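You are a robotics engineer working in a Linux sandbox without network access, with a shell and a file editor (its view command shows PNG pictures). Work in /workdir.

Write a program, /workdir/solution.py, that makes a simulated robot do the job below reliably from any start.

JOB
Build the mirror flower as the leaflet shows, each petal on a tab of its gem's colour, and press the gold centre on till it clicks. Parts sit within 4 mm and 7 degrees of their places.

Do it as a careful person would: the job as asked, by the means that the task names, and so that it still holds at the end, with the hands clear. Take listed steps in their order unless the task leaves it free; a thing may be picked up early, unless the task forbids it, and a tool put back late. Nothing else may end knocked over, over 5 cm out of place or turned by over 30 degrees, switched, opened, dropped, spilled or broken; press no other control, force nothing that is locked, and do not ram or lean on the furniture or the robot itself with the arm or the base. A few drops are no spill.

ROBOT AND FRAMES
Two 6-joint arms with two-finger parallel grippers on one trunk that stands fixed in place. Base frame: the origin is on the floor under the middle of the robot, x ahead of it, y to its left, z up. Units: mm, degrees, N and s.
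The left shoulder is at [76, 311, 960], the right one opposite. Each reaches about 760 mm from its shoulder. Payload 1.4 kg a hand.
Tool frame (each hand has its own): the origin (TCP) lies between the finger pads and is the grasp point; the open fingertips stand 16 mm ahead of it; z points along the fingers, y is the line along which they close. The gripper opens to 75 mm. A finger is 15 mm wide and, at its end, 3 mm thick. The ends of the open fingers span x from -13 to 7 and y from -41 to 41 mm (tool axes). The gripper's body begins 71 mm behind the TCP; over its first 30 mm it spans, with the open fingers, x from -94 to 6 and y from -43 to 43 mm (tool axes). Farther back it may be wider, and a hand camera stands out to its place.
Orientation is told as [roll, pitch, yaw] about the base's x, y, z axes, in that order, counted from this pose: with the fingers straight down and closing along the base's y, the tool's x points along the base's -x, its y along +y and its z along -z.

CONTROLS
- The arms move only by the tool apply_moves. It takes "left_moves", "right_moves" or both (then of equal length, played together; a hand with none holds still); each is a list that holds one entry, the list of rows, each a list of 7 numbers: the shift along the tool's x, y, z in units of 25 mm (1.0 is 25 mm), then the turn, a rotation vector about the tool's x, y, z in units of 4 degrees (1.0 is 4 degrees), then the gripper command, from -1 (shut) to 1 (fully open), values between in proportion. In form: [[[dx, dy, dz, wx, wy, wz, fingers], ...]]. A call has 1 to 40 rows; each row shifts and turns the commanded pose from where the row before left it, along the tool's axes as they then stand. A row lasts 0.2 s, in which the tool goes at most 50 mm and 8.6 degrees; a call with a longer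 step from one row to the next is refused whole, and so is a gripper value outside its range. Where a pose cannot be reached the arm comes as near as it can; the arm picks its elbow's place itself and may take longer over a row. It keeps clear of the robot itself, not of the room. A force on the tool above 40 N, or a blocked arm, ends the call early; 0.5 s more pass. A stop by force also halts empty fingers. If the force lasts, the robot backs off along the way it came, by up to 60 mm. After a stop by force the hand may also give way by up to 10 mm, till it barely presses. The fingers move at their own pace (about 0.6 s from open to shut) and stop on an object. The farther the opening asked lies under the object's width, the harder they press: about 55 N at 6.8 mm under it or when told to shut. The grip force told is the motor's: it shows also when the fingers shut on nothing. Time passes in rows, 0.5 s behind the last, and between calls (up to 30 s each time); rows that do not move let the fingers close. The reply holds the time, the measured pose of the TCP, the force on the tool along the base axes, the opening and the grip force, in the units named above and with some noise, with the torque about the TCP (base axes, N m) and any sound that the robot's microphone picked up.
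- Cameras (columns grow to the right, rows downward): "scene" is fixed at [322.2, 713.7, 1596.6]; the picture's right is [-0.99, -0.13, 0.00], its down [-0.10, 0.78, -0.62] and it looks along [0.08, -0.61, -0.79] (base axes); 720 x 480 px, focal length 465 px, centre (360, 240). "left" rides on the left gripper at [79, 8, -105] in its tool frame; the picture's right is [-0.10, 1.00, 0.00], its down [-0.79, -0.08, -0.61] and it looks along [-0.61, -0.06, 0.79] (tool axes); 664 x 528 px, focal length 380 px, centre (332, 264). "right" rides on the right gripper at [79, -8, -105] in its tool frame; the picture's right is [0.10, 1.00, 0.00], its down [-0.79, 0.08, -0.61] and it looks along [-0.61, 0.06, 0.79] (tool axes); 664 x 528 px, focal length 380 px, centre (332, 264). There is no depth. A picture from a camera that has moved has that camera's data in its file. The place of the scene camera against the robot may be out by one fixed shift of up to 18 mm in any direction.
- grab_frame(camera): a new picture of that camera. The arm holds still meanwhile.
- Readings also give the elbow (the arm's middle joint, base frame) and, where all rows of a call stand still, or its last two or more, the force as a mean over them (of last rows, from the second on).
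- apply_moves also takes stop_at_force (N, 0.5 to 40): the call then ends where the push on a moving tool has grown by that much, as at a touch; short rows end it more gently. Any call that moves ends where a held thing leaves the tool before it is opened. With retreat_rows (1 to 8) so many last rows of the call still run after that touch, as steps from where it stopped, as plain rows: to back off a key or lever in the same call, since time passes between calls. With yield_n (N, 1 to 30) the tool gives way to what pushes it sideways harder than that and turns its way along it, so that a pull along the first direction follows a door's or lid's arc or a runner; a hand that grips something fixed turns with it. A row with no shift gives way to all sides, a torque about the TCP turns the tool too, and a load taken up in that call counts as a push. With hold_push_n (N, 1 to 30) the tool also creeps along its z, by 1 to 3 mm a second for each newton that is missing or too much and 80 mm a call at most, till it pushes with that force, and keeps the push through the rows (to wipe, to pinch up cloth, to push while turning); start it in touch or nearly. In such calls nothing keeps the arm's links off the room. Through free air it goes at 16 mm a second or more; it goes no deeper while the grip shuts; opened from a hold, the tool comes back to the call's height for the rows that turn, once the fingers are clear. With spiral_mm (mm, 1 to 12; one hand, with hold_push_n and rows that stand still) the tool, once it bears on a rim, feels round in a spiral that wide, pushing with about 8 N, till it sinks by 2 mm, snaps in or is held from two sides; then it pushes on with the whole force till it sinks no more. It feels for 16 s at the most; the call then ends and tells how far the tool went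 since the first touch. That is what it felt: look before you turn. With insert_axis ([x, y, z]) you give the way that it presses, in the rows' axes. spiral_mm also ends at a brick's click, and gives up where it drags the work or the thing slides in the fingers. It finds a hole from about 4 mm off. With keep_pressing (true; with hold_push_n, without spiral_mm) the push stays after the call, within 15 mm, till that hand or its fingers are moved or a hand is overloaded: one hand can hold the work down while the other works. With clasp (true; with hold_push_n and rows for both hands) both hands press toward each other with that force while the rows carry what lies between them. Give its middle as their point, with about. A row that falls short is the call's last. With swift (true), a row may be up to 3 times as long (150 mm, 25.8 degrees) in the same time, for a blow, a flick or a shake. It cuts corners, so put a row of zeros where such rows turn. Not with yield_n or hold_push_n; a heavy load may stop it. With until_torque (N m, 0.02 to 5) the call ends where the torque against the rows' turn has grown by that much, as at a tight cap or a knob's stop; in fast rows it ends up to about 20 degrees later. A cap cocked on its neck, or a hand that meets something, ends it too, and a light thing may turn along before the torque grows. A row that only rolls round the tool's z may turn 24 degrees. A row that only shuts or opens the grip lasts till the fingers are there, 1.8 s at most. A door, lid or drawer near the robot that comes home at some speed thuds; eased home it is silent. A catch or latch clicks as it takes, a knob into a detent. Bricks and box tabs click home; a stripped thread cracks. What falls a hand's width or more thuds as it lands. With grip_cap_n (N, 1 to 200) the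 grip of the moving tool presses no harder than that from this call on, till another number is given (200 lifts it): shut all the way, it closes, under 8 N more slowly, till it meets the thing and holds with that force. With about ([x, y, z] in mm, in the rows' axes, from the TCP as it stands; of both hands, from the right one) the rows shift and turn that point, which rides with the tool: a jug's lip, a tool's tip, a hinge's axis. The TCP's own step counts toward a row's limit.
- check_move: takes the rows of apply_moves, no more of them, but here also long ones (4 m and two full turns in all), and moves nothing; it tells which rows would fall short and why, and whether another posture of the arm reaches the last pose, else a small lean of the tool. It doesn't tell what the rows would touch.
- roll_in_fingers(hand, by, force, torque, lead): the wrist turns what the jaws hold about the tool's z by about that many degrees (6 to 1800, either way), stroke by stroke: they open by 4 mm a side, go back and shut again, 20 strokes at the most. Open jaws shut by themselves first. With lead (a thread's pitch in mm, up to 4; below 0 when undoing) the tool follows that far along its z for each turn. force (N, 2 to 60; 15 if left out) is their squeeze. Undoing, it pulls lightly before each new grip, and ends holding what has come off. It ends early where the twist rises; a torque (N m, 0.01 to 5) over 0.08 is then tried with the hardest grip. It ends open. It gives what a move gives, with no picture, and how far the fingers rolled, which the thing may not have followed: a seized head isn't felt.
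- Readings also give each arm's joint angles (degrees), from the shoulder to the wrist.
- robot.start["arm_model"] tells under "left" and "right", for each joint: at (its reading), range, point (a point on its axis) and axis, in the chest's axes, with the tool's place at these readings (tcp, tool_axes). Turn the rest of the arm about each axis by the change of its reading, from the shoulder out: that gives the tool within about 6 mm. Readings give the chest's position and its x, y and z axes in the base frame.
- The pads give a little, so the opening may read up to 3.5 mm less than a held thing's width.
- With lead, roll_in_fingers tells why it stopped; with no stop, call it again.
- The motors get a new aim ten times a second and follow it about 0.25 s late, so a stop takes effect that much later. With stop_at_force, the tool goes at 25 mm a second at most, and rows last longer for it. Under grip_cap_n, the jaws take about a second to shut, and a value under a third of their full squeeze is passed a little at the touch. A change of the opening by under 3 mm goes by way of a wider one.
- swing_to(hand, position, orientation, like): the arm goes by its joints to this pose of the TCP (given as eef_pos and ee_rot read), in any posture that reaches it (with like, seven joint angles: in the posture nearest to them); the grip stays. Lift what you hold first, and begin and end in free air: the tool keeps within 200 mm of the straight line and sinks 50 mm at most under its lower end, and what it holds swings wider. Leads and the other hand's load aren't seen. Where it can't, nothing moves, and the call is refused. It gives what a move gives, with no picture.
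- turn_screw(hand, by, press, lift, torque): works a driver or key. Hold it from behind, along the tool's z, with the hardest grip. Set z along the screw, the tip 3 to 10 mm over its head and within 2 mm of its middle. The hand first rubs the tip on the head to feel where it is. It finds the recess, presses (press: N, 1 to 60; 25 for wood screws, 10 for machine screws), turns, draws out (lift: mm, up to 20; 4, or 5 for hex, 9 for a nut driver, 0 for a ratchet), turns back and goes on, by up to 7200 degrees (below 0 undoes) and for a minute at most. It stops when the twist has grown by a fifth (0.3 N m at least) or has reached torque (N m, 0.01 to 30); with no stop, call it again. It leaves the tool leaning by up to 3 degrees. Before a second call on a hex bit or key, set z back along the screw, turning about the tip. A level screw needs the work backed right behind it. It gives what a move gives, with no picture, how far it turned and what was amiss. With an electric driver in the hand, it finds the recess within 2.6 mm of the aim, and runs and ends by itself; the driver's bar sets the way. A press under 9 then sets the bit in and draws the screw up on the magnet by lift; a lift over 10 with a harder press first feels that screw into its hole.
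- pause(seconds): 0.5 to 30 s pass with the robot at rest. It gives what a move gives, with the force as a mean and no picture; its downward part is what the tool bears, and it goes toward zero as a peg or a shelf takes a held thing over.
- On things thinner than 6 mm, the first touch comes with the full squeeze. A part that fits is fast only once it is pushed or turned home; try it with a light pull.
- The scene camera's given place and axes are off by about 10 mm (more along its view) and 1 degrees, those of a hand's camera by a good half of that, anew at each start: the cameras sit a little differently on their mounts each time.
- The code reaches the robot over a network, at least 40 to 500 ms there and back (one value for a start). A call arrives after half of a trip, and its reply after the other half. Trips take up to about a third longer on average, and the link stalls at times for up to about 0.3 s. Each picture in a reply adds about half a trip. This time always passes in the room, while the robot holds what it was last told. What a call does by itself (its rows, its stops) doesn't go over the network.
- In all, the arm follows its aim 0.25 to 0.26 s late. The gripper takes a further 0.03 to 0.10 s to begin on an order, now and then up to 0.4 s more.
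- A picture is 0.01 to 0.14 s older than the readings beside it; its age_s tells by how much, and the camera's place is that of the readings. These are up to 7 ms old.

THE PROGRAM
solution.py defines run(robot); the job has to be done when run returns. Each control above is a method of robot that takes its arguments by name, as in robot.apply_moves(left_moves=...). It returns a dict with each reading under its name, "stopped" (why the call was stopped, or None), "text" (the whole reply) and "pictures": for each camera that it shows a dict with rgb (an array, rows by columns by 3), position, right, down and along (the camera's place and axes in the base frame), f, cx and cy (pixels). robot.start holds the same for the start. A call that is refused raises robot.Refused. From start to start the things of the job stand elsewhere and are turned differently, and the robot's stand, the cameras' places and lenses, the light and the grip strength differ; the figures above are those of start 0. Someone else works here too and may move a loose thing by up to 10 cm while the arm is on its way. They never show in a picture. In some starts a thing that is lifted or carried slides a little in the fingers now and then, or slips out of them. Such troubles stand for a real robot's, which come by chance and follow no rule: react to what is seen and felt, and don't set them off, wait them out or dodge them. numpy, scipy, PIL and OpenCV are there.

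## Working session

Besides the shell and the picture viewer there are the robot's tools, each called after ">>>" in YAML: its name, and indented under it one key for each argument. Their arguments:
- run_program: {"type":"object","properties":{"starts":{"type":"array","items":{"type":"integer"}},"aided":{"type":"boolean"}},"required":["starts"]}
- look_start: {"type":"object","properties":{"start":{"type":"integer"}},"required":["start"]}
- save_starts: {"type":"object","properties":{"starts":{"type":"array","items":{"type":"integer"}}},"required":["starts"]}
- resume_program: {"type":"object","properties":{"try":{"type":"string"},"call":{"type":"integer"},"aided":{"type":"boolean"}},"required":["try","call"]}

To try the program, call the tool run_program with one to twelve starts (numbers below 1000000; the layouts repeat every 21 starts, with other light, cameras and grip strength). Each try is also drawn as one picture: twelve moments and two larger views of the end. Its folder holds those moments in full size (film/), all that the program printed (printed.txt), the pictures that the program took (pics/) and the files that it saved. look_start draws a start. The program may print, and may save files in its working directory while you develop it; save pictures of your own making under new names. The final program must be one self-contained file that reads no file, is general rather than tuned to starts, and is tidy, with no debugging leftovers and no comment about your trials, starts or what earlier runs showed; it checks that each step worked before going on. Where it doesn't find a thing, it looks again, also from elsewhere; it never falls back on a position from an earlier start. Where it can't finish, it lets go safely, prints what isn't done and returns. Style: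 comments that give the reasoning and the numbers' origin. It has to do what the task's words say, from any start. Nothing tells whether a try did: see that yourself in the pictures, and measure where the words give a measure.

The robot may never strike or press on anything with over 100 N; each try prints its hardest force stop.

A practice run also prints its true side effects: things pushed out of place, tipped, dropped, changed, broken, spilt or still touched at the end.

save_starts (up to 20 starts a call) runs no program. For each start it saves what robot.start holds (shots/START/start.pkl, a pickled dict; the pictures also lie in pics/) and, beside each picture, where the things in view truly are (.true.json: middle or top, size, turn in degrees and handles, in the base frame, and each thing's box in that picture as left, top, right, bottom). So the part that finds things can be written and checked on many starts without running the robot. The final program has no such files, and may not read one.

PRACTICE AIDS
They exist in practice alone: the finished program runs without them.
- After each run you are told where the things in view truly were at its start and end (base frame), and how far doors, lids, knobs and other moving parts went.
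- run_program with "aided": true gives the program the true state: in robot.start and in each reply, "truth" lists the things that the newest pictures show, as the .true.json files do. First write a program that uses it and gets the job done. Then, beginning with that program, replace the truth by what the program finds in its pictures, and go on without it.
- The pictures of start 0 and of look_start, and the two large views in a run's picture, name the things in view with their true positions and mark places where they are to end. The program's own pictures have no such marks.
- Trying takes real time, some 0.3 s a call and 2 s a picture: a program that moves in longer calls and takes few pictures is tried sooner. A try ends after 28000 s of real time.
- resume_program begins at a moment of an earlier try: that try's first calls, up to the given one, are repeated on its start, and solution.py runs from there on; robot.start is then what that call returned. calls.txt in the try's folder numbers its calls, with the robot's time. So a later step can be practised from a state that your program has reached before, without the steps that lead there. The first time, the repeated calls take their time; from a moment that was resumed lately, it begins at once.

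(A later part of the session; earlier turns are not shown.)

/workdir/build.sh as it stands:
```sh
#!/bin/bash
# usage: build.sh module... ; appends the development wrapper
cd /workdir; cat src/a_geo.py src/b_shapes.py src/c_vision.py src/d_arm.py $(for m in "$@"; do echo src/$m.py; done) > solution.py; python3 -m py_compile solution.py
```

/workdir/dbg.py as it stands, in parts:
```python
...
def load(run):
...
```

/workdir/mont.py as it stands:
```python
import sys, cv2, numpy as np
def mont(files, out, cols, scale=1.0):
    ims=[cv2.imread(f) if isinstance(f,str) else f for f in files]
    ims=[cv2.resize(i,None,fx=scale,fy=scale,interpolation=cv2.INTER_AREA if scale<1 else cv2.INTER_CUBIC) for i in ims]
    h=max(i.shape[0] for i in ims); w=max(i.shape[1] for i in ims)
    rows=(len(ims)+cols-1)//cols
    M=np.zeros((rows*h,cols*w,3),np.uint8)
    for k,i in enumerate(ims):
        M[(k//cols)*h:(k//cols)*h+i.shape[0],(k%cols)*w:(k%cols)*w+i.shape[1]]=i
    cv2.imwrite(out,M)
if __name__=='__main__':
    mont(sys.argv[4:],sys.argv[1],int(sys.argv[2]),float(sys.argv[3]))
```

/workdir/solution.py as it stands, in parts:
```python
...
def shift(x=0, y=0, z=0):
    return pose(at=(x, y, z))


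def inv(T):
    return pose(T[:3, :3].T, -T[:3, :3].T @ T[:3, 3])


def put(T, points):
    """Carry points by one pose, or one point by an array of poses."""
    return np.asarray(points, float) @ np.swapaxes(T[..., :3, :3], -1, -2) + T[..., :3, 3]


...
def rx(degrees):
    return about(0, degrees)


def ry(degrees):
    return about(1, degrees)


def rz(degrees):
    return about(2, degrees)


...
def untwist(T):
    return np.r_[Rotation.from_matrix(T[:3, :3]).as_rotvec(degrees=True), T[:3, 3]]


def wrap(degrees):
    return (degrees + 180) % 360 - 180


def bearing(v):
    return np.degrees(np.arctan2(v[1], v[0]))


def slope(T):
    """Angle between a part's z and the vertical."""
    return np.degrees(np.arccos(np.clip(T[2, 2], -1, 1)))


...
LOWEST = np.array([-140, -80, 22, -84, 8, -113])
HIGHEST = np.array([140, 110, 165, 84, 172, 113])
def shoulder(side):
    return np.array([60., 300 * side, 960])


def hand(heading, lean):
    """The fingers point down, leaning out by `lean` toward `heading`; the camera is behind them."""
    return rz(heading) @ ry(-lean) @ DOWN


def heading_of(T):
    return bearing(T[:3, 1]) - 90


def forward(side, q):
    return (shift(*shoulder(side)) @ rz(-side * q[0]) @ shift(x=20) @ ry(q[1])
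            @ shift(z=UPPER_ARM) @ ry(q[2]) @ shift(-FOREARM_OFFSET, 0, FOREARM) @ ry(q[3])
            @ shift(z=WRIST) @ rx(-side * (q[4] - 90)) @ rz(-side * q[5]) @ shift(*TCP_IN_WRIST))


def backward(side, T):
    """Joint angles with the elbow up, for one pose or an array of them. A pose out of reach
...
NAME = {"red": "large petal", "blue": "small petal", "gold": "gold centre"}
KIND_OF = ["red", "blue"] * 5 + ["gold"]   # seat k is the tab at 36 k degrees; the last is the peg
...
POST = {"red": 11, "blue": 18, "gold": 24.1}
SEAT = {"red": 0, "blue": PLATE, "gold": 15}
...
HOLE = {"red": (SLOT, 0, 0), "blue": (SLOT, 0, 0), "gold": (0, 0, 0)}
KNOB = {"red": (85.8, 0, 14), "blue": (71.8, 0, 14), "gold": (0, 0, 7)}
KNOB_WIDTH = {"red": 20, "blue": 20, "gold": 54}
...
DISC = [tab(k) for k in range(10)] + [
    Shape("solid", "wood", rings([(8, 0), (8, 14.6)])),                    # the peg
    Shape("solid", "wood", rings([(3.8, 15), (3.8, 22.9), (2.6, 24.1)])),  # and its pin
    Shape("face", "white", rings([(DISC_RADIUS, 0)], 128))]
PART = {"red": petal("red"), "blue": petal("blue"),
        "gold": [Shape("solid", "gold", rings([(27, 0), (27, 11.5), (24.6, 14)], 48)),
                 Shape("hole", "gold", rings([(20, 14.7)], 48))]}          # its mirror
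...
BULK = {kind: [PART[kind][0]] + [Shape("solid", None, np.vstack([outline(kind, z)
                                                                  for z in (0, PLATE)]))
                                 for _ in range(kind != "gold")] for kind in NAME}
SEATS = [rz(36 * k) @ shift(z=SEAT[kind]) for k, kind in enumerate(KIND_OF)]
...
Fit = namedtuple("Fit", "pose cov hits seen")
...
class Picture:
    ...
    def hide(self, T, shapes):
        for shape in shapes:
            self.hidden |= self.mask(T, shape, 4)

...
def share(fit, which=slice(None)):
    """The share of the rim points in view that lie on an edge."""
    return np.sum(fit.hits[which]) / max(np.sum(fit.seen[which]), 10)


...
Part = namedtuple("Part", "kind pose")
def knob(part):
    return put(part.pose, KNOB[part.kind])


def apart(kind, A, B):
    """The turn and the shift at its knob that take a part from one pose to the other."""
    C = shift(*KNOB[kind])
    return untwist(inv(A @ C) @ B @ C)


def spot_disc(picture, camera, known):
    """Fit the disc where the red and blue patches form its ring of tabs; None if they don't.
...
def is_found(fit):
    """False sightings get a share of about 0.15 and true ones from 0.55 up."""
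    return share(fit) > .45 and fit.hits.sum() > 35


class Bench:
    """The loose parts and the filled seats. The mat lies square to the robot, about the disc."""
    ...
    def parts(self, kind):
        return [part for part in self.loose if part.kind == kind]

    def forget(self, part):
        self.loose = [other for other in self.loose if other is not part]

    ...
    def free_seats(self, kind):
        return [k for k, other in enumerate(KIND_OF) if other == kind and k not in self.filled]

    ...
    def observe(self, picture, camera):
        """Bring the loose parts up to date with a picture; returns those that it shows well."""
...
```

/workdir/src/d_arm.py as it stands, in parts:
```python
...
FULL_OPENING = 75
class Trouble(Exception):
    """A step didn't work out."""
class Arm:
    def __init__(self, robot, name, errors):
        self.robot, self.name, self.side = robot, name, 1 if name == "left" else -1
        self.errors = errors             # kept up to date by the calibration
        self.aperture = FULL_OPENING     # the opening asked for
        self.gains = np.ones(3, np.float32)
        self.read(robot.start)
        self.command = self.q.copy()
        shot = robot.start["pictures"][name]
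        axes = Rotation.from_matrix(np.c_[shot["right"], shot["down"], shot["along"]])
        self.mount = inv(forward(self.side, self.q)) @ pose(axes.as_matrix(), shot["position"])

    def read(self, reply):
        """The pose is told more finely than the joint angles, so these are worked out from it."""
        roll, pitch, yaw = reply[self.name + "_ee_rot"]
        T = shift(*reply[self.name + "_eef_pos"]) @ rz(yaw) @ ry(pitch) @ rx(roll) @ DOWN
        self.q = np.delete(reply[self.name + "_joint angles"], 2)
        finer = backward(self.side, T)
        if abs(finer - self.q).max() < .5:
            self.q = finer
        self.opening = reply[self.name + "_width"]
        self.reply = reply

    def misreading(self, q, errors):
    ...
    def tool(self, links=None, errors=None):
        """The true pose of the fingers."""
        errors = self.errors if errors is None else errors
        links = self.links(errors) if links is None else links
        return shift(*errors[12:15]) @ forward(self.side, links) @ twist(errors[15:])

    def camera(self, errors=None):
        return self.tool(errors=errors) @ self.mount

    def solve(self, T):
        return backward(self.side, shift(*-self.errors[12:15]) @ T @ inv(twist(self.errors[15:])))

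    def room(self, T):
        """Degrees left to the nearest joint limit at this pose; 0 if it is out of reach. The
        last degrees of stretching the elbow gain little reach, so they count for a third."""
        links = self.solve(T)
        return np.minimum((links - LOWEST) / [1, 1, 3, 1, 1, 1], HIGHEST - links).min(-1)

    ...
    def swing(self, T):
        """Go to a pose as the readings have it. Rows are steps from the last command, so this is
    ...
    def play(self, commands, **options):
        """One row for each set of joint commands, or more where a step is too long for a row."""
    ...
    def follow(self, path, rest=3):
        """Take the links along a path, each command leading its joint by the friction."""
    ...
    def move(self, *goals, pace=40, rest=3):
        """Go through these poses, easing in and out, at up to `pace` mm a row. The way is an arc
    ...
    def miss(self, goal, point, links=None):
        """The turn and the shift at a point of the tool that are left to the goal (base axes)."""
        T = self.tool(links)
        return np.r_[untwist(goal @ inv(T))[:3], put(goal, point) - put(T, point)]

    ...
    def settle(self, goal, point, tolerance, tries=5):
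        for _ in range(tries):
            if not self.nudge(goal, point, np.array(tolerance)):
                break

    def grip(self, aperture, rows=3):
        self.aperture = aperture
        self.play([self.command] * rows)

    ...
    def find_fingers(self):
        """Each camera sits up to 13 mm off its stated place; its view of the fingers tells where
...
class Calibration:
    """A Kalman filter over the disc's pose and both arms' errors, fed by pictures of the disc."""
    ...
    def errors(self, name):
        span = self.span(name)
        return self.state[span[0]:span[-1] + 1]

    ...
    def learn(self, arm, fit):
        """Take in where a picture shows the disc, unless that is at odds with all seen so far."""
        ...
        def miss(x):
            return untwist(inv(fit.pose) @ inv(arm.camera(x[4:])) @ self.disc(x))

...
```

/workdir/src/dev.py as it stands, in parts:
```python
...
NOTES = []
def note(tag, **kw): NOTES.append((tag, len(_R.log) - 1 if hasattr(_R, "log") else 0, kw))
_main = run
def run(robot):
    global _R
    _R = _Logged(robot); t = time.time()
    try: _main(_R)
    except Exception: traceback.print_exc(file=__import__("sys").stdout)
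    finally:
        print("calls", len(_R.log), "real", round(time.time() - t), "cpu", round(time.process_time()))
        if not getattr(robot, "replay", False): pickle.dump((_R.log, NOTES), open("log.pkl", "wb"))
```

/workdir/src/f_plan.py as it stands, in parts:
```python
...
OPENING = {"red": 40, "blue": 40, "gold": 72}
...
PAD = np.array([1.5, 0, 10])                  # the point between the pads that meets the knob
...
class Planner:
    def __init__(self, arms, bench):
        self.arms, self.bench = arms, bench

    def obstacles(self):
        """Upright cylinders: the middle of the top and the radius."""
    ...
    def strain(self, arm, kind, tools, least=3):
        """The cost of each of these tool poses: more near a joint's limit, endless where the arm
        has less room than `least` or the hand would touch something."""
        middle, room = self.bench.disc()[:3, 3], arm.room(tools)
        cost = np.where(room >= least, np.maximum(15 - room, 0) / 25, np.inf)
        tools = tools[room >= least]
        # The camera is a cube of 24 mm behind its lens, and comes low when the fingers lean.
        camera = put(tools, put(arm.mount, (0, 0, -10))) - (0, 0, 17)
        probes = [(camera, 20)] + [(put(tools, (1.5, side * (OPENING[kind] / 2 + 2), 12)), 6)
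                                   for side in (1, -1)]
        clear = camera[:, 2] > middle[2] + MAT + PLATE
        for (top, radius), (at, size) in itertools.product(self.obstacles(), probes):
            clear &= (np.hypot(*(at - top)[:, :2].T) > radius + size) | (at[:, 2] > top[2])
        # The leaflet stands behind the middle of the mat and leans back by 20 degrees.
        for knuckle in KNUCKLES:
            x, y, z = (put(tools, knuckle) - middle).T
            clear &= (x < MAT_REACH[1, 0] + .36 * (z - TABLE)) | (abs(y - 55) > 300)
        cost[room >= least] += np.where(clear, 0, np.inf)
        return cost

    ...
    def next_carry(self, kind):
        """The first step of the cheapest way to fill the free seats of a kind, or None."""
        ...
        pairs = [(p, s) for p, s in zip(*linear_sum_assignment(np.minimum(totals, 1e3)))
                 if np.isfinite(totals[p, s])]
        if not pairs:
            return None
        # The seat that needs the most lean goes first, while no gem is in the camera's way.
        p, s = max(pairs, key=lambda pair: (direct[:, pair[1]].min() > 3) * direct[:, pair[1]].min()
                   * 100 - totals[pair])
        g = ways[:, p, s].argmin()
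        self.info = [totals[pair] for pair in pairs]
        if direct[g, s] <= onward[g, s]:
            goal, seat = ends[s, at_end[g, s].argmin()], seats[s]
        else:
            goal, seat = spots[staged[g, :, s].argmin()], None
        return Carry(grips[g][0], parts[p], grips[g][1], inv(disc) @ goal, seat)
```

```bash
cd /workdir; python3 - <<'E'
def sub(f,a,b):
    s=open(f).read(); assert s.count(a)==1,(f,a,s.count(a)); open(f,'w').write(s.replace(a,b))
f='src/d_arm.py'
sub(f,'''    def grip(self, aperture, rows=3):
''','''    def sink(self, entry, point, depth):
        """Go down to a pose and then straight on by `depth`. As far as that pose the shoulder
        moves alone: friction holds the other joints, so they add no scatter."""
        links, dip = self.links(), np.eye(6)[1]
        fall = self.miss(entry, point, links + dip)[5] - self.miss(entry, point)[5]
        entered = links - dip * self.miss(entry, point)[5] / fall
        self.follow([*np.linspace(links, entered, 5)[1:], entered,
                     *(entered + self.solve(shift(z=-d) @ entry) - self.solve(entry)
                       for d in np.linspace(0, depth, 5)[1:])])

    def poised(self, entry, height):
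        """The pose from which the shoulder alone sinks by this height into `entry`."""
        reach = np.hypot(*(entry[:3, 3] - shoulder(self.side))[:2])
        return self.tool(self.solve(entry) - np.eye(6)[1] * np.degrees(height / reach))

    def rise(self, height):
        """Go straight up from wherever a stop or a push has left the arm, and know it again."""
        self.command = self.q.copy()
        start = forward(self.side, self.q)
        try:
            self.play([backward(self.side, shift(z=z) @ start) for z in np.linspace(0, height, 7)])
        except Trouble:
            pass   # the swing below starts from wherever this has ended
        self.swing(forward(self.side, self.q.clip(LOWEST, HIGHEST)))
        self.play([self.command] * 2)

    def grip(self, aperture, rows=3):
''')
f='src/f_plan.py'
sub(f,'''        self.arms, self.bench = arms, bench
''','''        self.arms, self.bench = arms, bench
        self.failed = []   # tool poses at which a step went wrong
''')
sub(f,'''        cost[room >= least] += np.where(clear, 0, np.inf)
''','''        cost[room >= least] += np.where(clear, 0, np.inf) + sum(
            (np.linalg.norm((tools - T)[:, :3] * [100, 100, 0, 1], axis=(1, 2)) < 35) * .6
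            for T in self.failed)
''')
sub(f,'''        self.info = [totals[pair] for pair in pairs]
''','')
E
cat > src/g_job.py <<'E'
# ---------------------------------------------------------------------------------------------
# The job.
# ---------------------------------------------------------------------------------------------

TRAVEL = 75   # the tool's height over the disc on its way: a held part clears the peg by 30 mm
# Views of the disc that set the joints far apart: distance, height, twist and lean of the hand.
DISC_VIEWS = [(30, 150, 0, 0), (10, 110, 50, 10), (10, 80, 85, 0), (20, 100, 0, 30),
              (10, 110, -50, 10), (10, 80, -85, 0)]
# Places to look at on an arm's side, from the disc's middle, and the hand's twist for each.
SURVEY = [(0, 300, 0), (70, 240, 25), (40, 420, -20), (-90, 200, 0), (-90, 430, 0), (150, 330, 0),
          (150, 150, -20), (0, 40, 0), (-90, 0, 25), (20, 560, 0)]
# Degrees and mm to which a hole is set over its post, whose roof takes up 2 mm.
FINE = np.array([1.5, 1.5, 1, .7, .7, 1.5])


def facing(arm, target, distance, height, twisted=0, lean=0):
    """A pose that looks at the target from the shoulder's side, drawn in till it is in reach."""
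    heading = bearing(target - shoulder(arm.side)) + twisted
    T = shift(*target) @ rz(heading) @ shift(-distance, 0, height) @ hand(0, lean)
    inward = (shoulder(arm.side) - T[:3, 3])[:2]
    poses = [shift(*inward * t) @ T for t in np.arange(0, .7, .02)]
    return next((T for T in poses if arm.room(T) > 4), poses[0])


class Job:
    def __init__(self, robot):
        self.robot, self.calibration = robot, Calibration()
        self.arms = [Arm(robot, name, self.calibration.errors(name)) for name in ("left", "right")]
        self.bench = Bench(self.calibration)
        self.planner = Planner(self.arms, self.bench)
        self.disc = self.calibration.disc
        self.arm = None    # the one that is out over the table
        self.held = None   # the part in its fingers, with its pose in the tool's frame

    # ---- getting about ----

    @staticmethod
    def parked(arm):
        return shift(250, 470 * arm.side, 940) @ hand(20 * arm.side, 0)

    def travel(self, goal):
        level = self.disc()[2, 3] + TRAVEL
        start = self.arm.tool()
        above = [shift(z=level - T[2, 3]) @ T for T in (start, goal) if T[2, 3] < level - 8]
        self.arm.move(*above, goal)

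    def use(self, arm):
        """One arm works at a time, while the other waits well off to its side."""
        if self.arm not in (None, arm):
            self.arm.aperture = FULL_OPENING
            self.travel(self.parked(self.arm))
        self.arm = arm

    # ---- looking ----

    def calibrate(self, arm):
        """Find the camera on the hand, the disc on the table and the errors of the arm."""
        self.use(arm)
        for distance, twisted in itertools.product((230, 130, 320), (0, 25, -25)):
            arm.move(facing(arm, self.disc()[:3, 3], distance, 200, twisted))
            if arm.find_fingers() and self.learn_disc():
                break
        else:
            raise Trouble(f"the {arm.name} camera doesn't find the disc")
        good = 0
        for view in DISC_VIEWS:
            arm.move(facing(arm, self.disc()[:3, 3], *view))
            good += self.learn_disc()
        if good < 3:
            raise Trouble(f"the {arm.name} camera doesn't show the disc well enough")

    def learn_disc(self):
        fit = spot_disc(self.arm.look(), self.arm.camera(), self.disc())
        ok = fit is not None and self.calibration.learn(self.arm, fit)
        note("disc", ok=ok, share=fit and share(fit), surprise=fit and self.calibration.surprise)
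        return ok

    def look(self):
        shown = self.bench.observe(self.arm.look(), self.arm.camera())
        note("look", shown=[tuple(p) for p in shown], camera=self.arm.camera())
        return shown

    def survey(self, arm, x, y, twisted):
        self.use(arm)
        arm.aperture = FULL_OPENING
        self.travel(facing(arm, self.disc()[:3, 3] + (x, y * arm.side, 0), 130, 200, twisted))
        self.look()

    def search(self, kind, wanted):
        """Look from one place after another till so many loose parts of a kind are known."""
        for views in SURVEY[:3], SURVEY[3:]:
            for arm in sorted(self.arms, key=lambda arm: arm is not self.arm):
                for view in views:
                    if len(self.bench.parts(kind)) >= wanted:
                        return
                    self.survey(arm, *view)

    def find_held(self, picture):
        """Fit the held part anew, as it may have slid; then mask it out of the picture."""
        arm, (kind, held) = self.arm, self.held
        if arm.opening < KNOB_WIDTH[kind] - 6:
            raise Trouble(f"a {NAME[kind]} has slipped out of the fingers")
        C, guess = shift(*KNOB[kind]), inv(arm.mount) @ held
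        fits = [picture.fit(PART[kind], guess, [1.5] * 6, (4, 2, 2), KNOB[kind])]
        for turn in np.eye(4), rz(15), rz(-15), ry(12), ry(-12), rx(12), rx(-12):
            fits.append(picture.fit(PART[kind], guess @ C @ turn @ inv(C), [4, 4, 6, 3, 3, 3],
                                    (18, 12, 8, 5, 3, 2, 2), KNOB[kind]))
            fit = max(fits, key=lambda fit: fit.hits.sum())
            if share(fit) > .55:
                break
        note("held", kind=kind, fit=tuple(fit), change=apart(kind, guess, fit.pose), mount=arm.mount)
        if not is_found(fit):
            raise Trouble(f"the {NAME[kind]} in the fingers doesn't show clearly")
        self.held = Part(kind, arm.mount @ fit.pose)
        picture.hide(fit.pose, BULK[kind])

    def find_disc(self, picture, also=()):
        """The disc's fit in a close picture."""
        guess = inv(self.arm.camera()) @ self.disc()
        fits = []
        for reaches in (8, 4, 2, 2), (20, 12, 8, 4, 2, 2):
            fits.append(picture.fit(DISC, guess, [.5, .5, .5, 3, 3, 3], reaches,
                                    covers=self.bench.covers(also)))
            if share(fits[-1]) > .65:
                break
        fit = max(fits, key=lambda fit: fit.hits.sum())
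        note("find_disc", fit=tuple(fit), change=untwist(inv(guess) @ fit.pose))
        if not is_found(fit):
            raise Trouble("the tabs don't show clearly")
        return fit

    def sight(self, goal, learn=True):
        """The tool pose that would put the held part at its goal on the disc. Part and disc come
        from one picture, so the arm's errors drop out."""
        picture = self.arm.look()
        self.find_held(picture)
        fit = self.find_disc(picture)
        if learn:
            self.calibration.learn(self.arm, fit)
        return self.arm.camera() @ fit.pose @ goal @ inv(self.held.pose)

    def is_seated(self, k):
        """Whether a picture shows a part at its seat, and a petal's tab standing out of it."""
        kind, picture = KIND_OF[k], self.arm.look()
        disc = self.find_disc(picture, also=[k])
        seat, C = disc.pose @ SEATS[k], shift(*HOLE[kind])
        fit = picture.fit(PART[kind], seat, [2] * 6, (8, 5, 3, 2, 2), HOLE[kind])
        off = untwist(inv(seat @ C) @ fit.pose @ C)
        note("seated", k=k, fit=tuple(fit), off=off, tab=share(disc, k), knob=share(fit, 0))
        return (is_found(fit) and share(fit, 0) > .4 and (kind == "gold" or share(disc, k) > .4)
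                and np.linalg.norm(off[:3]) < 5 and np.linalg.norm(off[3:]) < 3)

    # ---- handling ----

    def pick(self, carry):
        """Grip a part by its knob; False if it no longer lies where the plan has it."""
        arm, (kind, lying) = carry.arm, carry.part
        arm.aperture = OPENING[kind]
        self.travel(shift(z=40) @ lying @ carry.grasp)
        near = [part for part in self.look() if part.kind == kind
                and abs(apart(kind, lying, part.pose)).max() < 14]
        if not near:
            self.bench.forget(carry.part)
            return False
        goal = near[0].pose @ carry.grasp
        arm.move(shift(z=16) @ goal, pace=12)
        arm.settle(shift(z=16) @ goal, PAD, [2, 2, 3, 1.5, 1.5, 3], tries=3)
        # A petal's plate stops the soft arm at the right height.
        arm.move(shift(z=0 if kind == "gold" else -1.5) @ goal, pace=8)
        held = inv(arm.tool()) @ near[0].pose
        note("down", miss=arm.miss(goal, PAD))
        arm.grip(0)
        self.bench.forget(near[0])
        if abs(arm.opening - KNOB_WIDTH[kind]) > 5:
            raise Trouble(f"the fingers missed a {NAME[kind]}")
        # The closing fingers centre the knob.
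        self.held = Part(kind, shift(y=-put(held, KNOB[kind])[1]) @ held)
        arm.move(shift(z=50) @ arm.tool(), pace=20)
        self.find_held(arm.look())
        return True

    def let_go(self):
        self.arm.grip(KNOB_WIDTH[self.held.kind] + 15)
        self.held = None

    def set_down(self, spot):
        """Lay the held part on the mat."""
        arm, (kind, held) = self.arm, self.held
        self.travel(shift(z=15) @ spot @ inv(held))
        arm.move(shift(z=-2) @ spot @ inv(held), pace=8)
        self.let_go()
        self.bench.loose.append(Part(kind, spot))
        arm.move(shift(z=42) @ arm.tool(), pace=20)

    def thread(self, goal):
        """Lower the held part's hole over its post."""
        arm, kind = self.arm, self.held.kind
        post = POST[kind] - SEAT[kind]
        self.travel(shift(z=post + 14) @ self.disc() @ goal @ inv(self.held.pose))
        for _ in range(4):
            for look in range(5):
                entry = shift(z=post - 1.5) @ self.sight(goal)
                poised, hole = arm.poised(entry, 5.5), put(self.held.pose, HOLE[kind])
                note("poise", miss=arm.miss(poised, hole))
                if abs(arm.miss(poised, hole) / FINE).max() < 1.3 + .15 * look:
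                    break
                if abs(arm.miss(poised, hole)).max() > 4:
                    arm.move(poised, pace=8)
                arm.settle(poised, hole, FINE)
            arm.sink(entry, hole, post + .5)
            left = arm.miss(self.sight(goal, learn=False), put(self.held.pose, HOLE[kind]))
            note("sunk", left=left)
            if -left[5] < post - 3.5 and np.hypot(*left[3:5]) < 2:
                return
            arm.move(shift(z=post + 12 + left[5]) @ arm.tool(), pace=8)
        raise Trouble(f"a {NAME[kind]} won't go over its post")

    def press(self):
        arm = self.arm
        down = arm.tool()[:3, :3].T @ (0, 0, -1)
        for push in (10, 20, 30):
            try:
                arm.play([arm.command] * 10, hold_push_n=push, spiral_mm=2, insert_axis=down.tolist())
            except Trouble as e:
                print(e)
            print(push, arm.reply["text"][:1500] if push == 10 else [l for l in arm.reply["text"].split("\n") if "left" not in l and "chest" not in l])
            picture = arm.look()
            self.find_held(picture)
            print("z", (inv(self.find_disc(picture).pose) @ inv(arm.mount) @ self.held.pose)[:3, 3])
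            if "click" in arm.reply["text"]:
                break

    def carry(self, carry):
        self.use(carry.arm)
        note("carry", text=f"{carry.arm.name} {carry.part.kind} {knob(carry.part)} -> {carry.seat} turn {wrap(heading_of(carry.grasp)):.0f} lean {180 - slope(carry.grasp):.0f}")
        if not self.pick(carry):
            return self.look_back()
        if carry.seat is None:
            return self.set_down(self.disc() @ carry.goal)
        self.thread(carry.goal)
        if carry.part.kind == "gold":
            self.press()
            self.let_go()
            self.arm.rise(45)
        else:
            self.let_go()
            self.arm.move(shift(z=45) @ self.arm.tool(), pace=20)
        if self.is_seated(carry.seat):
            self.bench.filled.add(carry.seat)
        else:
            self.look_back()

    def look_back(self):
        """Look from higher up at the place under the hand."""
        below = np.r_[self.arm.tool()[:2, 3], self.disc()[2, 3]]
        self.travel(facing(self.arm, below, 50, 150))
        self.arm.grip(FULL_OPENING)
        self.look()

    def recover(self):
        """After a step went wrong: get clear, and lay down what is still held."""
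        arm = self.arm
        self.planner.failed.append(arm.tool())
        arm.rise(np.clip(self.disc()[2, 3] + TRAVEL - arm.tool()[2, 3], 0, 60))
        if self.held and arm.opening > KNOB_WIDTH[self.held.kind] - 6:
            spots = self.planner.spots(self.held.kind)
            tools = spots @ inv(self.held.pose)
            cost = self.planner.strain(arm, self.held.kind, tools)
            self.set_down(spots[np.argmin(cost + np.linalg.norm(
                (tools - arm.tool())[:, :3, 3], axis=1) / 500)])
        self.held = None
        self.look_back()

    def mount(self, kind):
        """Fill the seats of one kind."""
        self.search(kind, len(self.bench.free_seats(kind)))
        for _ in range(30):
            if not self.bench.free_seats(kind):
                return
            self.search(kind, 1)
            carry = self.bench.parts(kind) and self.planner.next_carry(kind)
            if not carry:
                raise Trouble(f"no {NAME[kind]} is found within reach")
            try:
                self.carry(carry)
            except Trouble as trouble:
                print("Trying again:", trouble)
                self.recover()
        raise Trouble("too many tries")

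    def work(self):
        for arm in self.arms:
            arm.swing(self.parked(arm))
        for arm in self.arms[::-1]:
            self.calibrate(arm)
            for view in SURVEY[:2]:
                self.survey(arm, *view)
        for kind in ORDER:
            self.mount(kind)


ORDER = list(NAME)


def run(robot):
    job = Job(robot)
    try:
        job.work()
    except Trouble as trouble:
        print("Not done:", trouble)
    job.use(None)
E
cat > src/x2.py <<'E'
ORDER = ["gold"]
E
python3 - <<'E'
f='/workdir/src/dev.py'
s=open(f).read()
s=s.replace('''def note(tag, **kw): NOTES.append((tag, len(_R.log) - 1 if hasattr(_R, "log") else 0, kw))
''','''def note(tag, **kw):
    NOTES.append((tag, len(_R.log) - 1 if hasattr(_R, "log") else 0, kw))
''')
open(f,'w').write(s)
E
cat > show.py <<'E'
"""python3 show.py run [tags]: the notes of a run"""
exec(open('solution.py').read());exec(open('dbg.py').read())
log,N=load(sys.argv[1])
for tag,i,k in N:
    if sys.argv[2:] and tag not in sys.argv[2:]: continue
    o=[]
    for a,v in k.items():
        if a=='fit': f=Fit(*v);o.append(f'share {share(f):.2f}/{f.seen.sum():.0f}')
        elif a=='shown': o.append(' '.join(f'{p[0][0]}{np.int32(knob(Part(*p)).round())}' for p in v))
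        elif a in('camera','mount'): pass
        else: o.append(f'{a} {round(float(v),2) if isinstance(v,(float,np.floating)) else v}')
    print(i,tag,*o)
E
./build.sh e_bench f_plan g_job x2 dev
```

```text
(no output)
```

>>> run_program:
  starts: [2]
  aided: true

```text
start 2: the program ran to its end; ended at 192 s after 67 calls; force stops 0; side effects: none; picture: runs/008_start2/film.png
truly, at the start (base frame, mm): large flower petal middle [393.0, 391.0, 756.0], turned 5.0 degrees; large flower petal middle [380.0, 262.0, 758.0], turned -67.0 degrees; large flower petal middle [369.0, 144.0, 758.0], turned 90.0 degrees; large flower petal middle [621.0, 303.0, 758.0], turned 12.0 degrees; large flower petal middle [554.0, 165.0, 758.0], turned 94.0 degrees; small flower petal middle [509.0, -260.0, 758.0], turned -122.0 degrees; small flower petal middle [636.0, -432.0, 755.0], turned 51.0 degrees; small flower petal middle [340.0, -443.0, 758.0], turned -142.0 degrees; small flower petal middle [457.0, -387.0, 758.0], turned -27.0 degrees; small flower petal middle [643.0, -321.0, 755.0], turned 95.0 degrees; gold flower centre middle [514.0, -490.0, 752.0], turned 65.0 degrees
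truly, at the end (base frame, mm): large flower petal middle [393.0, 391.0, 756.0], turned 5.0 degrees; large flower petal middle [380.0, 262.0, 758.0], turned -67.0 degrees; large flower petal middle [369.0, 144.0, 758.0], turned 90.0 degrees; large flower petal middle [621.0, 303.0, 758.0], turned 11.0 degrees; large flower petal middle [554.0, 165.0, 758.0], turned 94.0 degrees; small flower petal middle [509.0, -260.0, 758.0], turned -122.0 degrees; small flower petal middle [636.0, -432.0, 755.0], turned 51.0 degrees; small flower petal middle [340.0, -443.0, 758.0], turned -142.0 degrees; small flower petal middle [457.0, -387.0, 758.0], turned -27.0 degrees; small flower petal middle [643.0, -321.0, 755.0], turned 95.0 degrees; gold flower centre middle [465.0, -51.0, 780.0], turned 65.0 degrees
10 time_s: 143.2
left_eef_pos: [250.9, 466.3, 944.1]
left_ee_rot: [-1.7, -1.7, 22.1]
left_ft_force: [3.5, 2.4, 0.7]
left_mean force: [4.07, 2.46, 0.86]
left_wrist_torque: [0.02, 0.15, 0.07]
left_width: 74.7
left_grip_force: 0.0
left_joint angles: [-39.5, 4.5, 0.0, 107.8, 66.5, 87.9, -17.4]
left_elbow: [92.7, 327.0, 1224.9]
right_eef_pos: [467.8, -45.7, 793.9]
right_ee_rot: [0.1, -20.8, -46.9]
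right_ft_force: [0.3, -0.6, 11.8]
right_mean force: [0.28, 0.12, 10.53]
right_wrist_torque: [-0.14, 0.42, 0.11]
right_width: 51.9
right_grip_force: 51.7
right_joint angles: [34.1, 53.7, 0.0, 68.0, 54.8, 110.5, 80.4]
right_elbow: [251.6, -168.1, 1115.2]
right joints allow a turn about the tool's z of: [30.0, -200.0]
the right tool went since the first touch: [0.1, 0.0, -0.3]
chest position: [-0.3, -0.1, 960.0]
chest axes: [[1.0, 0.0, 0.0002], [0.0, 1.0, 0.0], [-0.0002, 0.0, 1.0]]
heard: snap
z [ 0.01  0.07 15.17]
20 ['time_s: 160.8', 'right_eef_pos: [467.3, -45.2, 793.3]', 'right_ee_rot: [1.1, -21.6, -47.1]', 'right_ft_force: [1.2, -0.1, 11.7]', 'right_mean force: [0.85, -0.54, 11.01]', 'right_wrist_torque: [-0.2, 0.44, 0.18]', 'right_width: 51.9', 'right_grip_force: 51.6', 'right_joint angles: [34.4, 52.6, 0.0, 70.2, 52.7, 111.2, 80.5]', 'right_elbow: [250.0, -169.0, 1123.6]', "right joints allow a turn about the tool's z of: [30.0, -210.0]", 'the right tool went since the first touch: [0.0, 0.0, -0.5]']
z [-0.09  0.14 15.26]
30 ['time_s: 178.6', 'right_eef_pos: [468.0, -46.3, 793.0]', 'right_ee_rot: [0.9, -21.8, -47.5]', 'right_ft_force: [-0.4, -0.7, 11.3]', 'right_mean force: [-0.29, -0.95, 10.86]', 'right_wrist_torque: [0.06, -0.06, 0.16]', 'right_width: 51.8', 'right_grip_force: 50.9', 'right_joint angles: [34.3, 52.8, 0.0, 69.9, 53.0, 111.4, 80.8]', 'right_elbow: [251.9, -168.5, 1119.1]', "right joints allow a turn about the tool's z of: [30.0, -200.0]", 'the right tool went since the first touch: [0.1, 0.2, -0.1]']
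z [-0.09  0.13 15.26]
calls 68 real 301 cpu 18
```

```bash
cd /workdir; python3 show.py 008; python3 - <<'E'
exec(open('solution.py').read());exec(open('dbg.py').read())
log,N=load('008')
for i,(n,kw,o) in enumerate(log):
    if 'heard' in o.get('text',''): print(i,n,[l for l in o['text'].split('\n') if 'heard' in l or 'time_s' in l],list(o.keys()))
print(log[-3][2].get('truth'))
E
tail -22 runs/008_start2/calls.txt
```

```text
46 107.5 s apply_moves
47 109.0 s apply_moves
48 111.5 s apply_moves
49 111.7 s grab_frame
50 118.0 s apply_moves
51 118.2 s grab_frame
52 121.0 s apply_moves
53 121.2 s grab_frame
54 124.8 s apply_moves
55 125.0 s grab_frame
56 143.2 s apply_moves
57 143.3 s grab_frame
58 160.8 s apply_moves
59 160.9 s grab_frame
60 178.6 s apply_moves
61 178.7 s grab_frame
62 180.7 s apply_moves
63 182.8 s apply_moves
64 183.7 s swing_to
65 184.8 s apply_moves
66 185.0 s grab_frame
67 191.5 s apply_movesTraceback (most recent call last):
  File "/workdir/show.py", line 3, in <module>
    log,N=load(sys.argv[1])
          ~~~~^^^^^^^^^^^^^
  File "<string>", line 12, in load
FileNotFoundError: [Errno 2] No such file or directory: '/workdir/runs/008_start2/log.pkl'
Traceback (most recent call last):
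  File "<stdin>", line 2, in <module>
  File "<string>", line 12, in load
FileNotFoundError: [Errno 2] No such file or directory: '/workdir/runs/008_start2/log.pkl'
```

View /workdir/runs/008_start2/film.png

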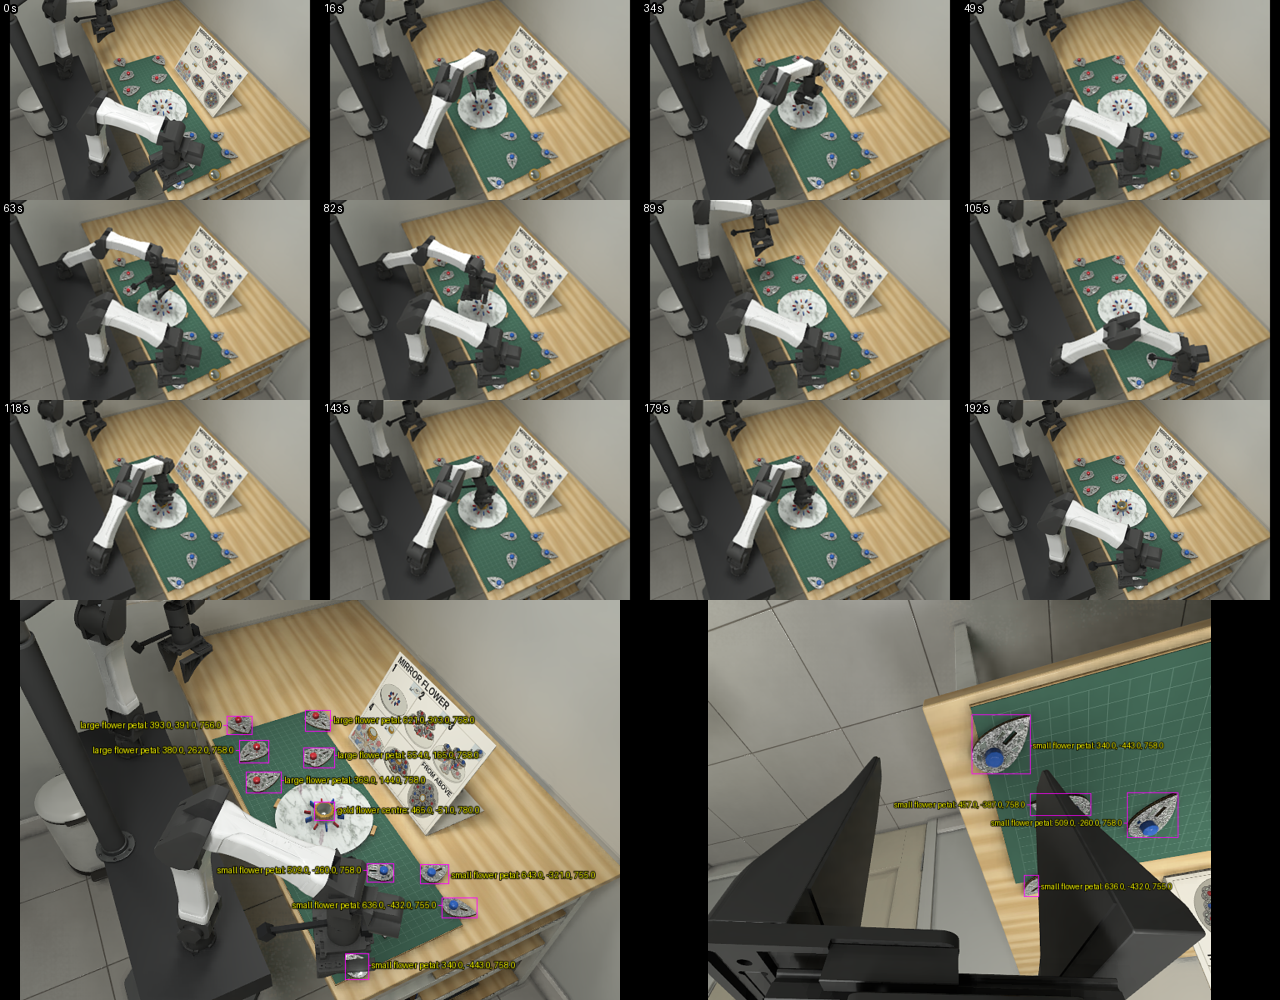

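```bash
cd /workdir; python3 - <<'E'
def sub(f,a,b):
    s=open(f).read(); assert s.count(a)==1,(f,a,s.count(a)); open(f,'w').write(s.replace(a,b))
sub('src/dev.py','''        if not getattr(robot, "replay", False): pickle.dump((_R.log, NOTES), open("log.pkl", "wb"))''','''        with open("log.pkl", "wb") as f: pickle.dump((_R.log, NOTES), f)''')
f='src/g_job.py'
s=open(f).read()
i=s.index('    def press'); j=s.index('    def carry')
s=s[:i]+'''    def press(self):
        """Push the centre straight down, harder each time, till it snaps."""
        arm = self.arm
        down = (arm.tool()[:3, :3].T @ (0, 0, -1)).tolist()
        for push, wiggle in (12, {}), (18, {}), (26, {}), (26, {"spiral_mm": 2}):
            if arm.snapped:
                return
            arm.play([arm.command] * 12, hold_push_n=push, insert_axis=down, **wiggle)
            print("push", push, arm.snapped, arm.reply[arm.name + "_ft_force"])
        if not arm.snapped:
            raise Trouble("the centre didn't snap on")

'''+s[j:]
s=s.replace('''        self.thread(carry.goal)
''','''        self.arm.snapped = False
        self.thread(carry.goal)
''')
open(f,'w').write(s)
f='src/d_arm.py'
sub(f,'''        self.reply = reply
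''','''        self.snapped |= any(line.startswith("heard") and ("snap" in line or "click" in line)
                            for line in reply.get("text", "").splitlines())
        self.reply = reply
''')
sub(f,'''        self.gains = np.ones(3, np.float32)
''','''        self.gains = np.ones(3, np.float32)
        self.snapped = False             # whether a catch was heard to take
''')
E
./build.sh e_bench f_plan g_job dev
```

```text
(no output)
```

>>> run_program:
  starts: [1,4,5]
  aided: true

```text
start 1: the simulator could not run this start; take another

start 4: the program ran to its end; ended at 526 s after 296 calls; force stops 0; side effects: none; picture: runs/009_start4/film.png
truly, at the start (base frame, mm): large flower petal middle [385.0, 292.0, 758.0], turned -3.0 degrees; large flower petal middle [431.0, 183.0, 758.0], turned -90.0 degrees; large flower petal middle [419.0, 94.0, 758.0], turned 90.0 degrees; large flower petal middle [599.0, 296.0, 758.0], turned 135.0 degrees; large flower petal middle [553.0, 112.0, 758.0], turned 25.0 degrees; small flower petal middle [415.0, -291.0, 758.0], turned -86.0 degrees; small flower petal middle [367.0, -386.0, 758.0], turned -128.0 degrees; small flower petal middle [504.0, -478.0, 758.0], turned 95.0 degrees; small flower petal middle [535.0, -292.0, 758.0], turned 117.0 degrees; small flower petal middle [565.0, -383.0, 758.0], turned -90.0 degrees; gold flower centre middle [627.0, -528.0, 753.0], turned 75.0 degrees
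truly, at the end (base frame, mm): large flower petal middle [465.0, -62.0, 768.0], turned 54.0 degrees; large flower petal middle [584.0, -101.0, 768.0], turned -89.0 degrees; large flower petal middle [539.0, -163.0, 768.0], turned -162.0 degrees; large flower petal middle [465.0, -139.0, 768.0], turned 126.0 degrees; large flower petal middle [539.0, -38.0, 768.0], turned -18.0 degrees; small flower petal middle [415.0, -291.0, 758.0], turned -86.0 degrees; small flower petal middle [367.0, -386.0, 758.0], turned -128.0 degrees; small flower petal middle [504.0, -478.0, 758.0], turned 95.0 degrees; small flower petal middle [535.0, -292.0, 758.0], turned 117.0 degrees; small flower petal middle [565.0, -383.0, 758.0], turned -90.0 degrees; gold flower centre middle [627.0, -528.0, 753.0], turned 75.0 degrees
Trying again: a large petal won't go over its post
Not done: no large petal is found within reach
calls 297 real 739 cpu 54

start 5: the program ran to its end; ended at 1638 s after 824 calls; force stops 0; side effects: none; picture: runs/009_start5/film.png
truly, at the start (base frame, mm): large flower petal middle [454.0, 454.0, 758.0], turned -14.0 degrees; large flower petal middle [431.0, 333.0, 758.0], turned -90.0 degrees; large flower petal middle [419.0, 244.0, 758.0], turned 90.0 degrees; large flower petal middle [637.0, 470.0, 758.0], turned -144.0 degrees; large flower petal middle [586.0, 272.0, 758.0], turned -96.0 degrees; small flower petal middle [443.0, -222.0, 758.0], turned -82.0 degrees; small flower petal middle [681.0, -287.0, 756.0], turned -79.0 degrees; small flower petal middle [469.0, -308.0, 758.0], turned 94.0 degrees; small flower petal middle [628.0, -145.0, 758.0], turned 75.0 degrees; small flower petal middle [565.0,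 -233.0, 758.0], turned -90.0 degrees; gold flower centre middle [416.0, -388.0, 752.0], turned 63.0 degrees
truly, at the end (base frame, mm): large flower petal middle [467.0, 89.0, 768.0], turned 53.0 degrees; large flower petal middle [540.0, 113.0, 768.0], turned -17.0 degrees; large flower petal middle [467.0, 11.0, 768.0], turned 126.0 degrees; large flower petal middle [540.0, -12.0, 768.0], turned -163.0 degrees; large flower petal middle [586.0, 50.0, 768.0], turned -90.0 degrees; small flower petal middle [503.0, -3.0, 775.0], turned 163.0 degrees; small flower petal middle [502.0, 103.0, 775.0], turned 19.0 degrees; small flower petal middle [565.0, 83.0, 775.0], turned -55.0 degrees; small flower petal middle [465.0, 50.0, 775.0], turned 90.0 degrees; small flower petal middle [565.0, 18.0, 775.0], turned -126.0 degrees; gold flower centre middle [520.0, 50.0, 780.0], turned -144.0 degrees
Trying again: the large petal in the fingers doesn't show clearly
Trying again: a small petal won't go over its post
Trying again: the fingers missed a small petal
push 12 True [-3.5, -4.1, 14.5]
calls 825 real 2463 cpu 139
```

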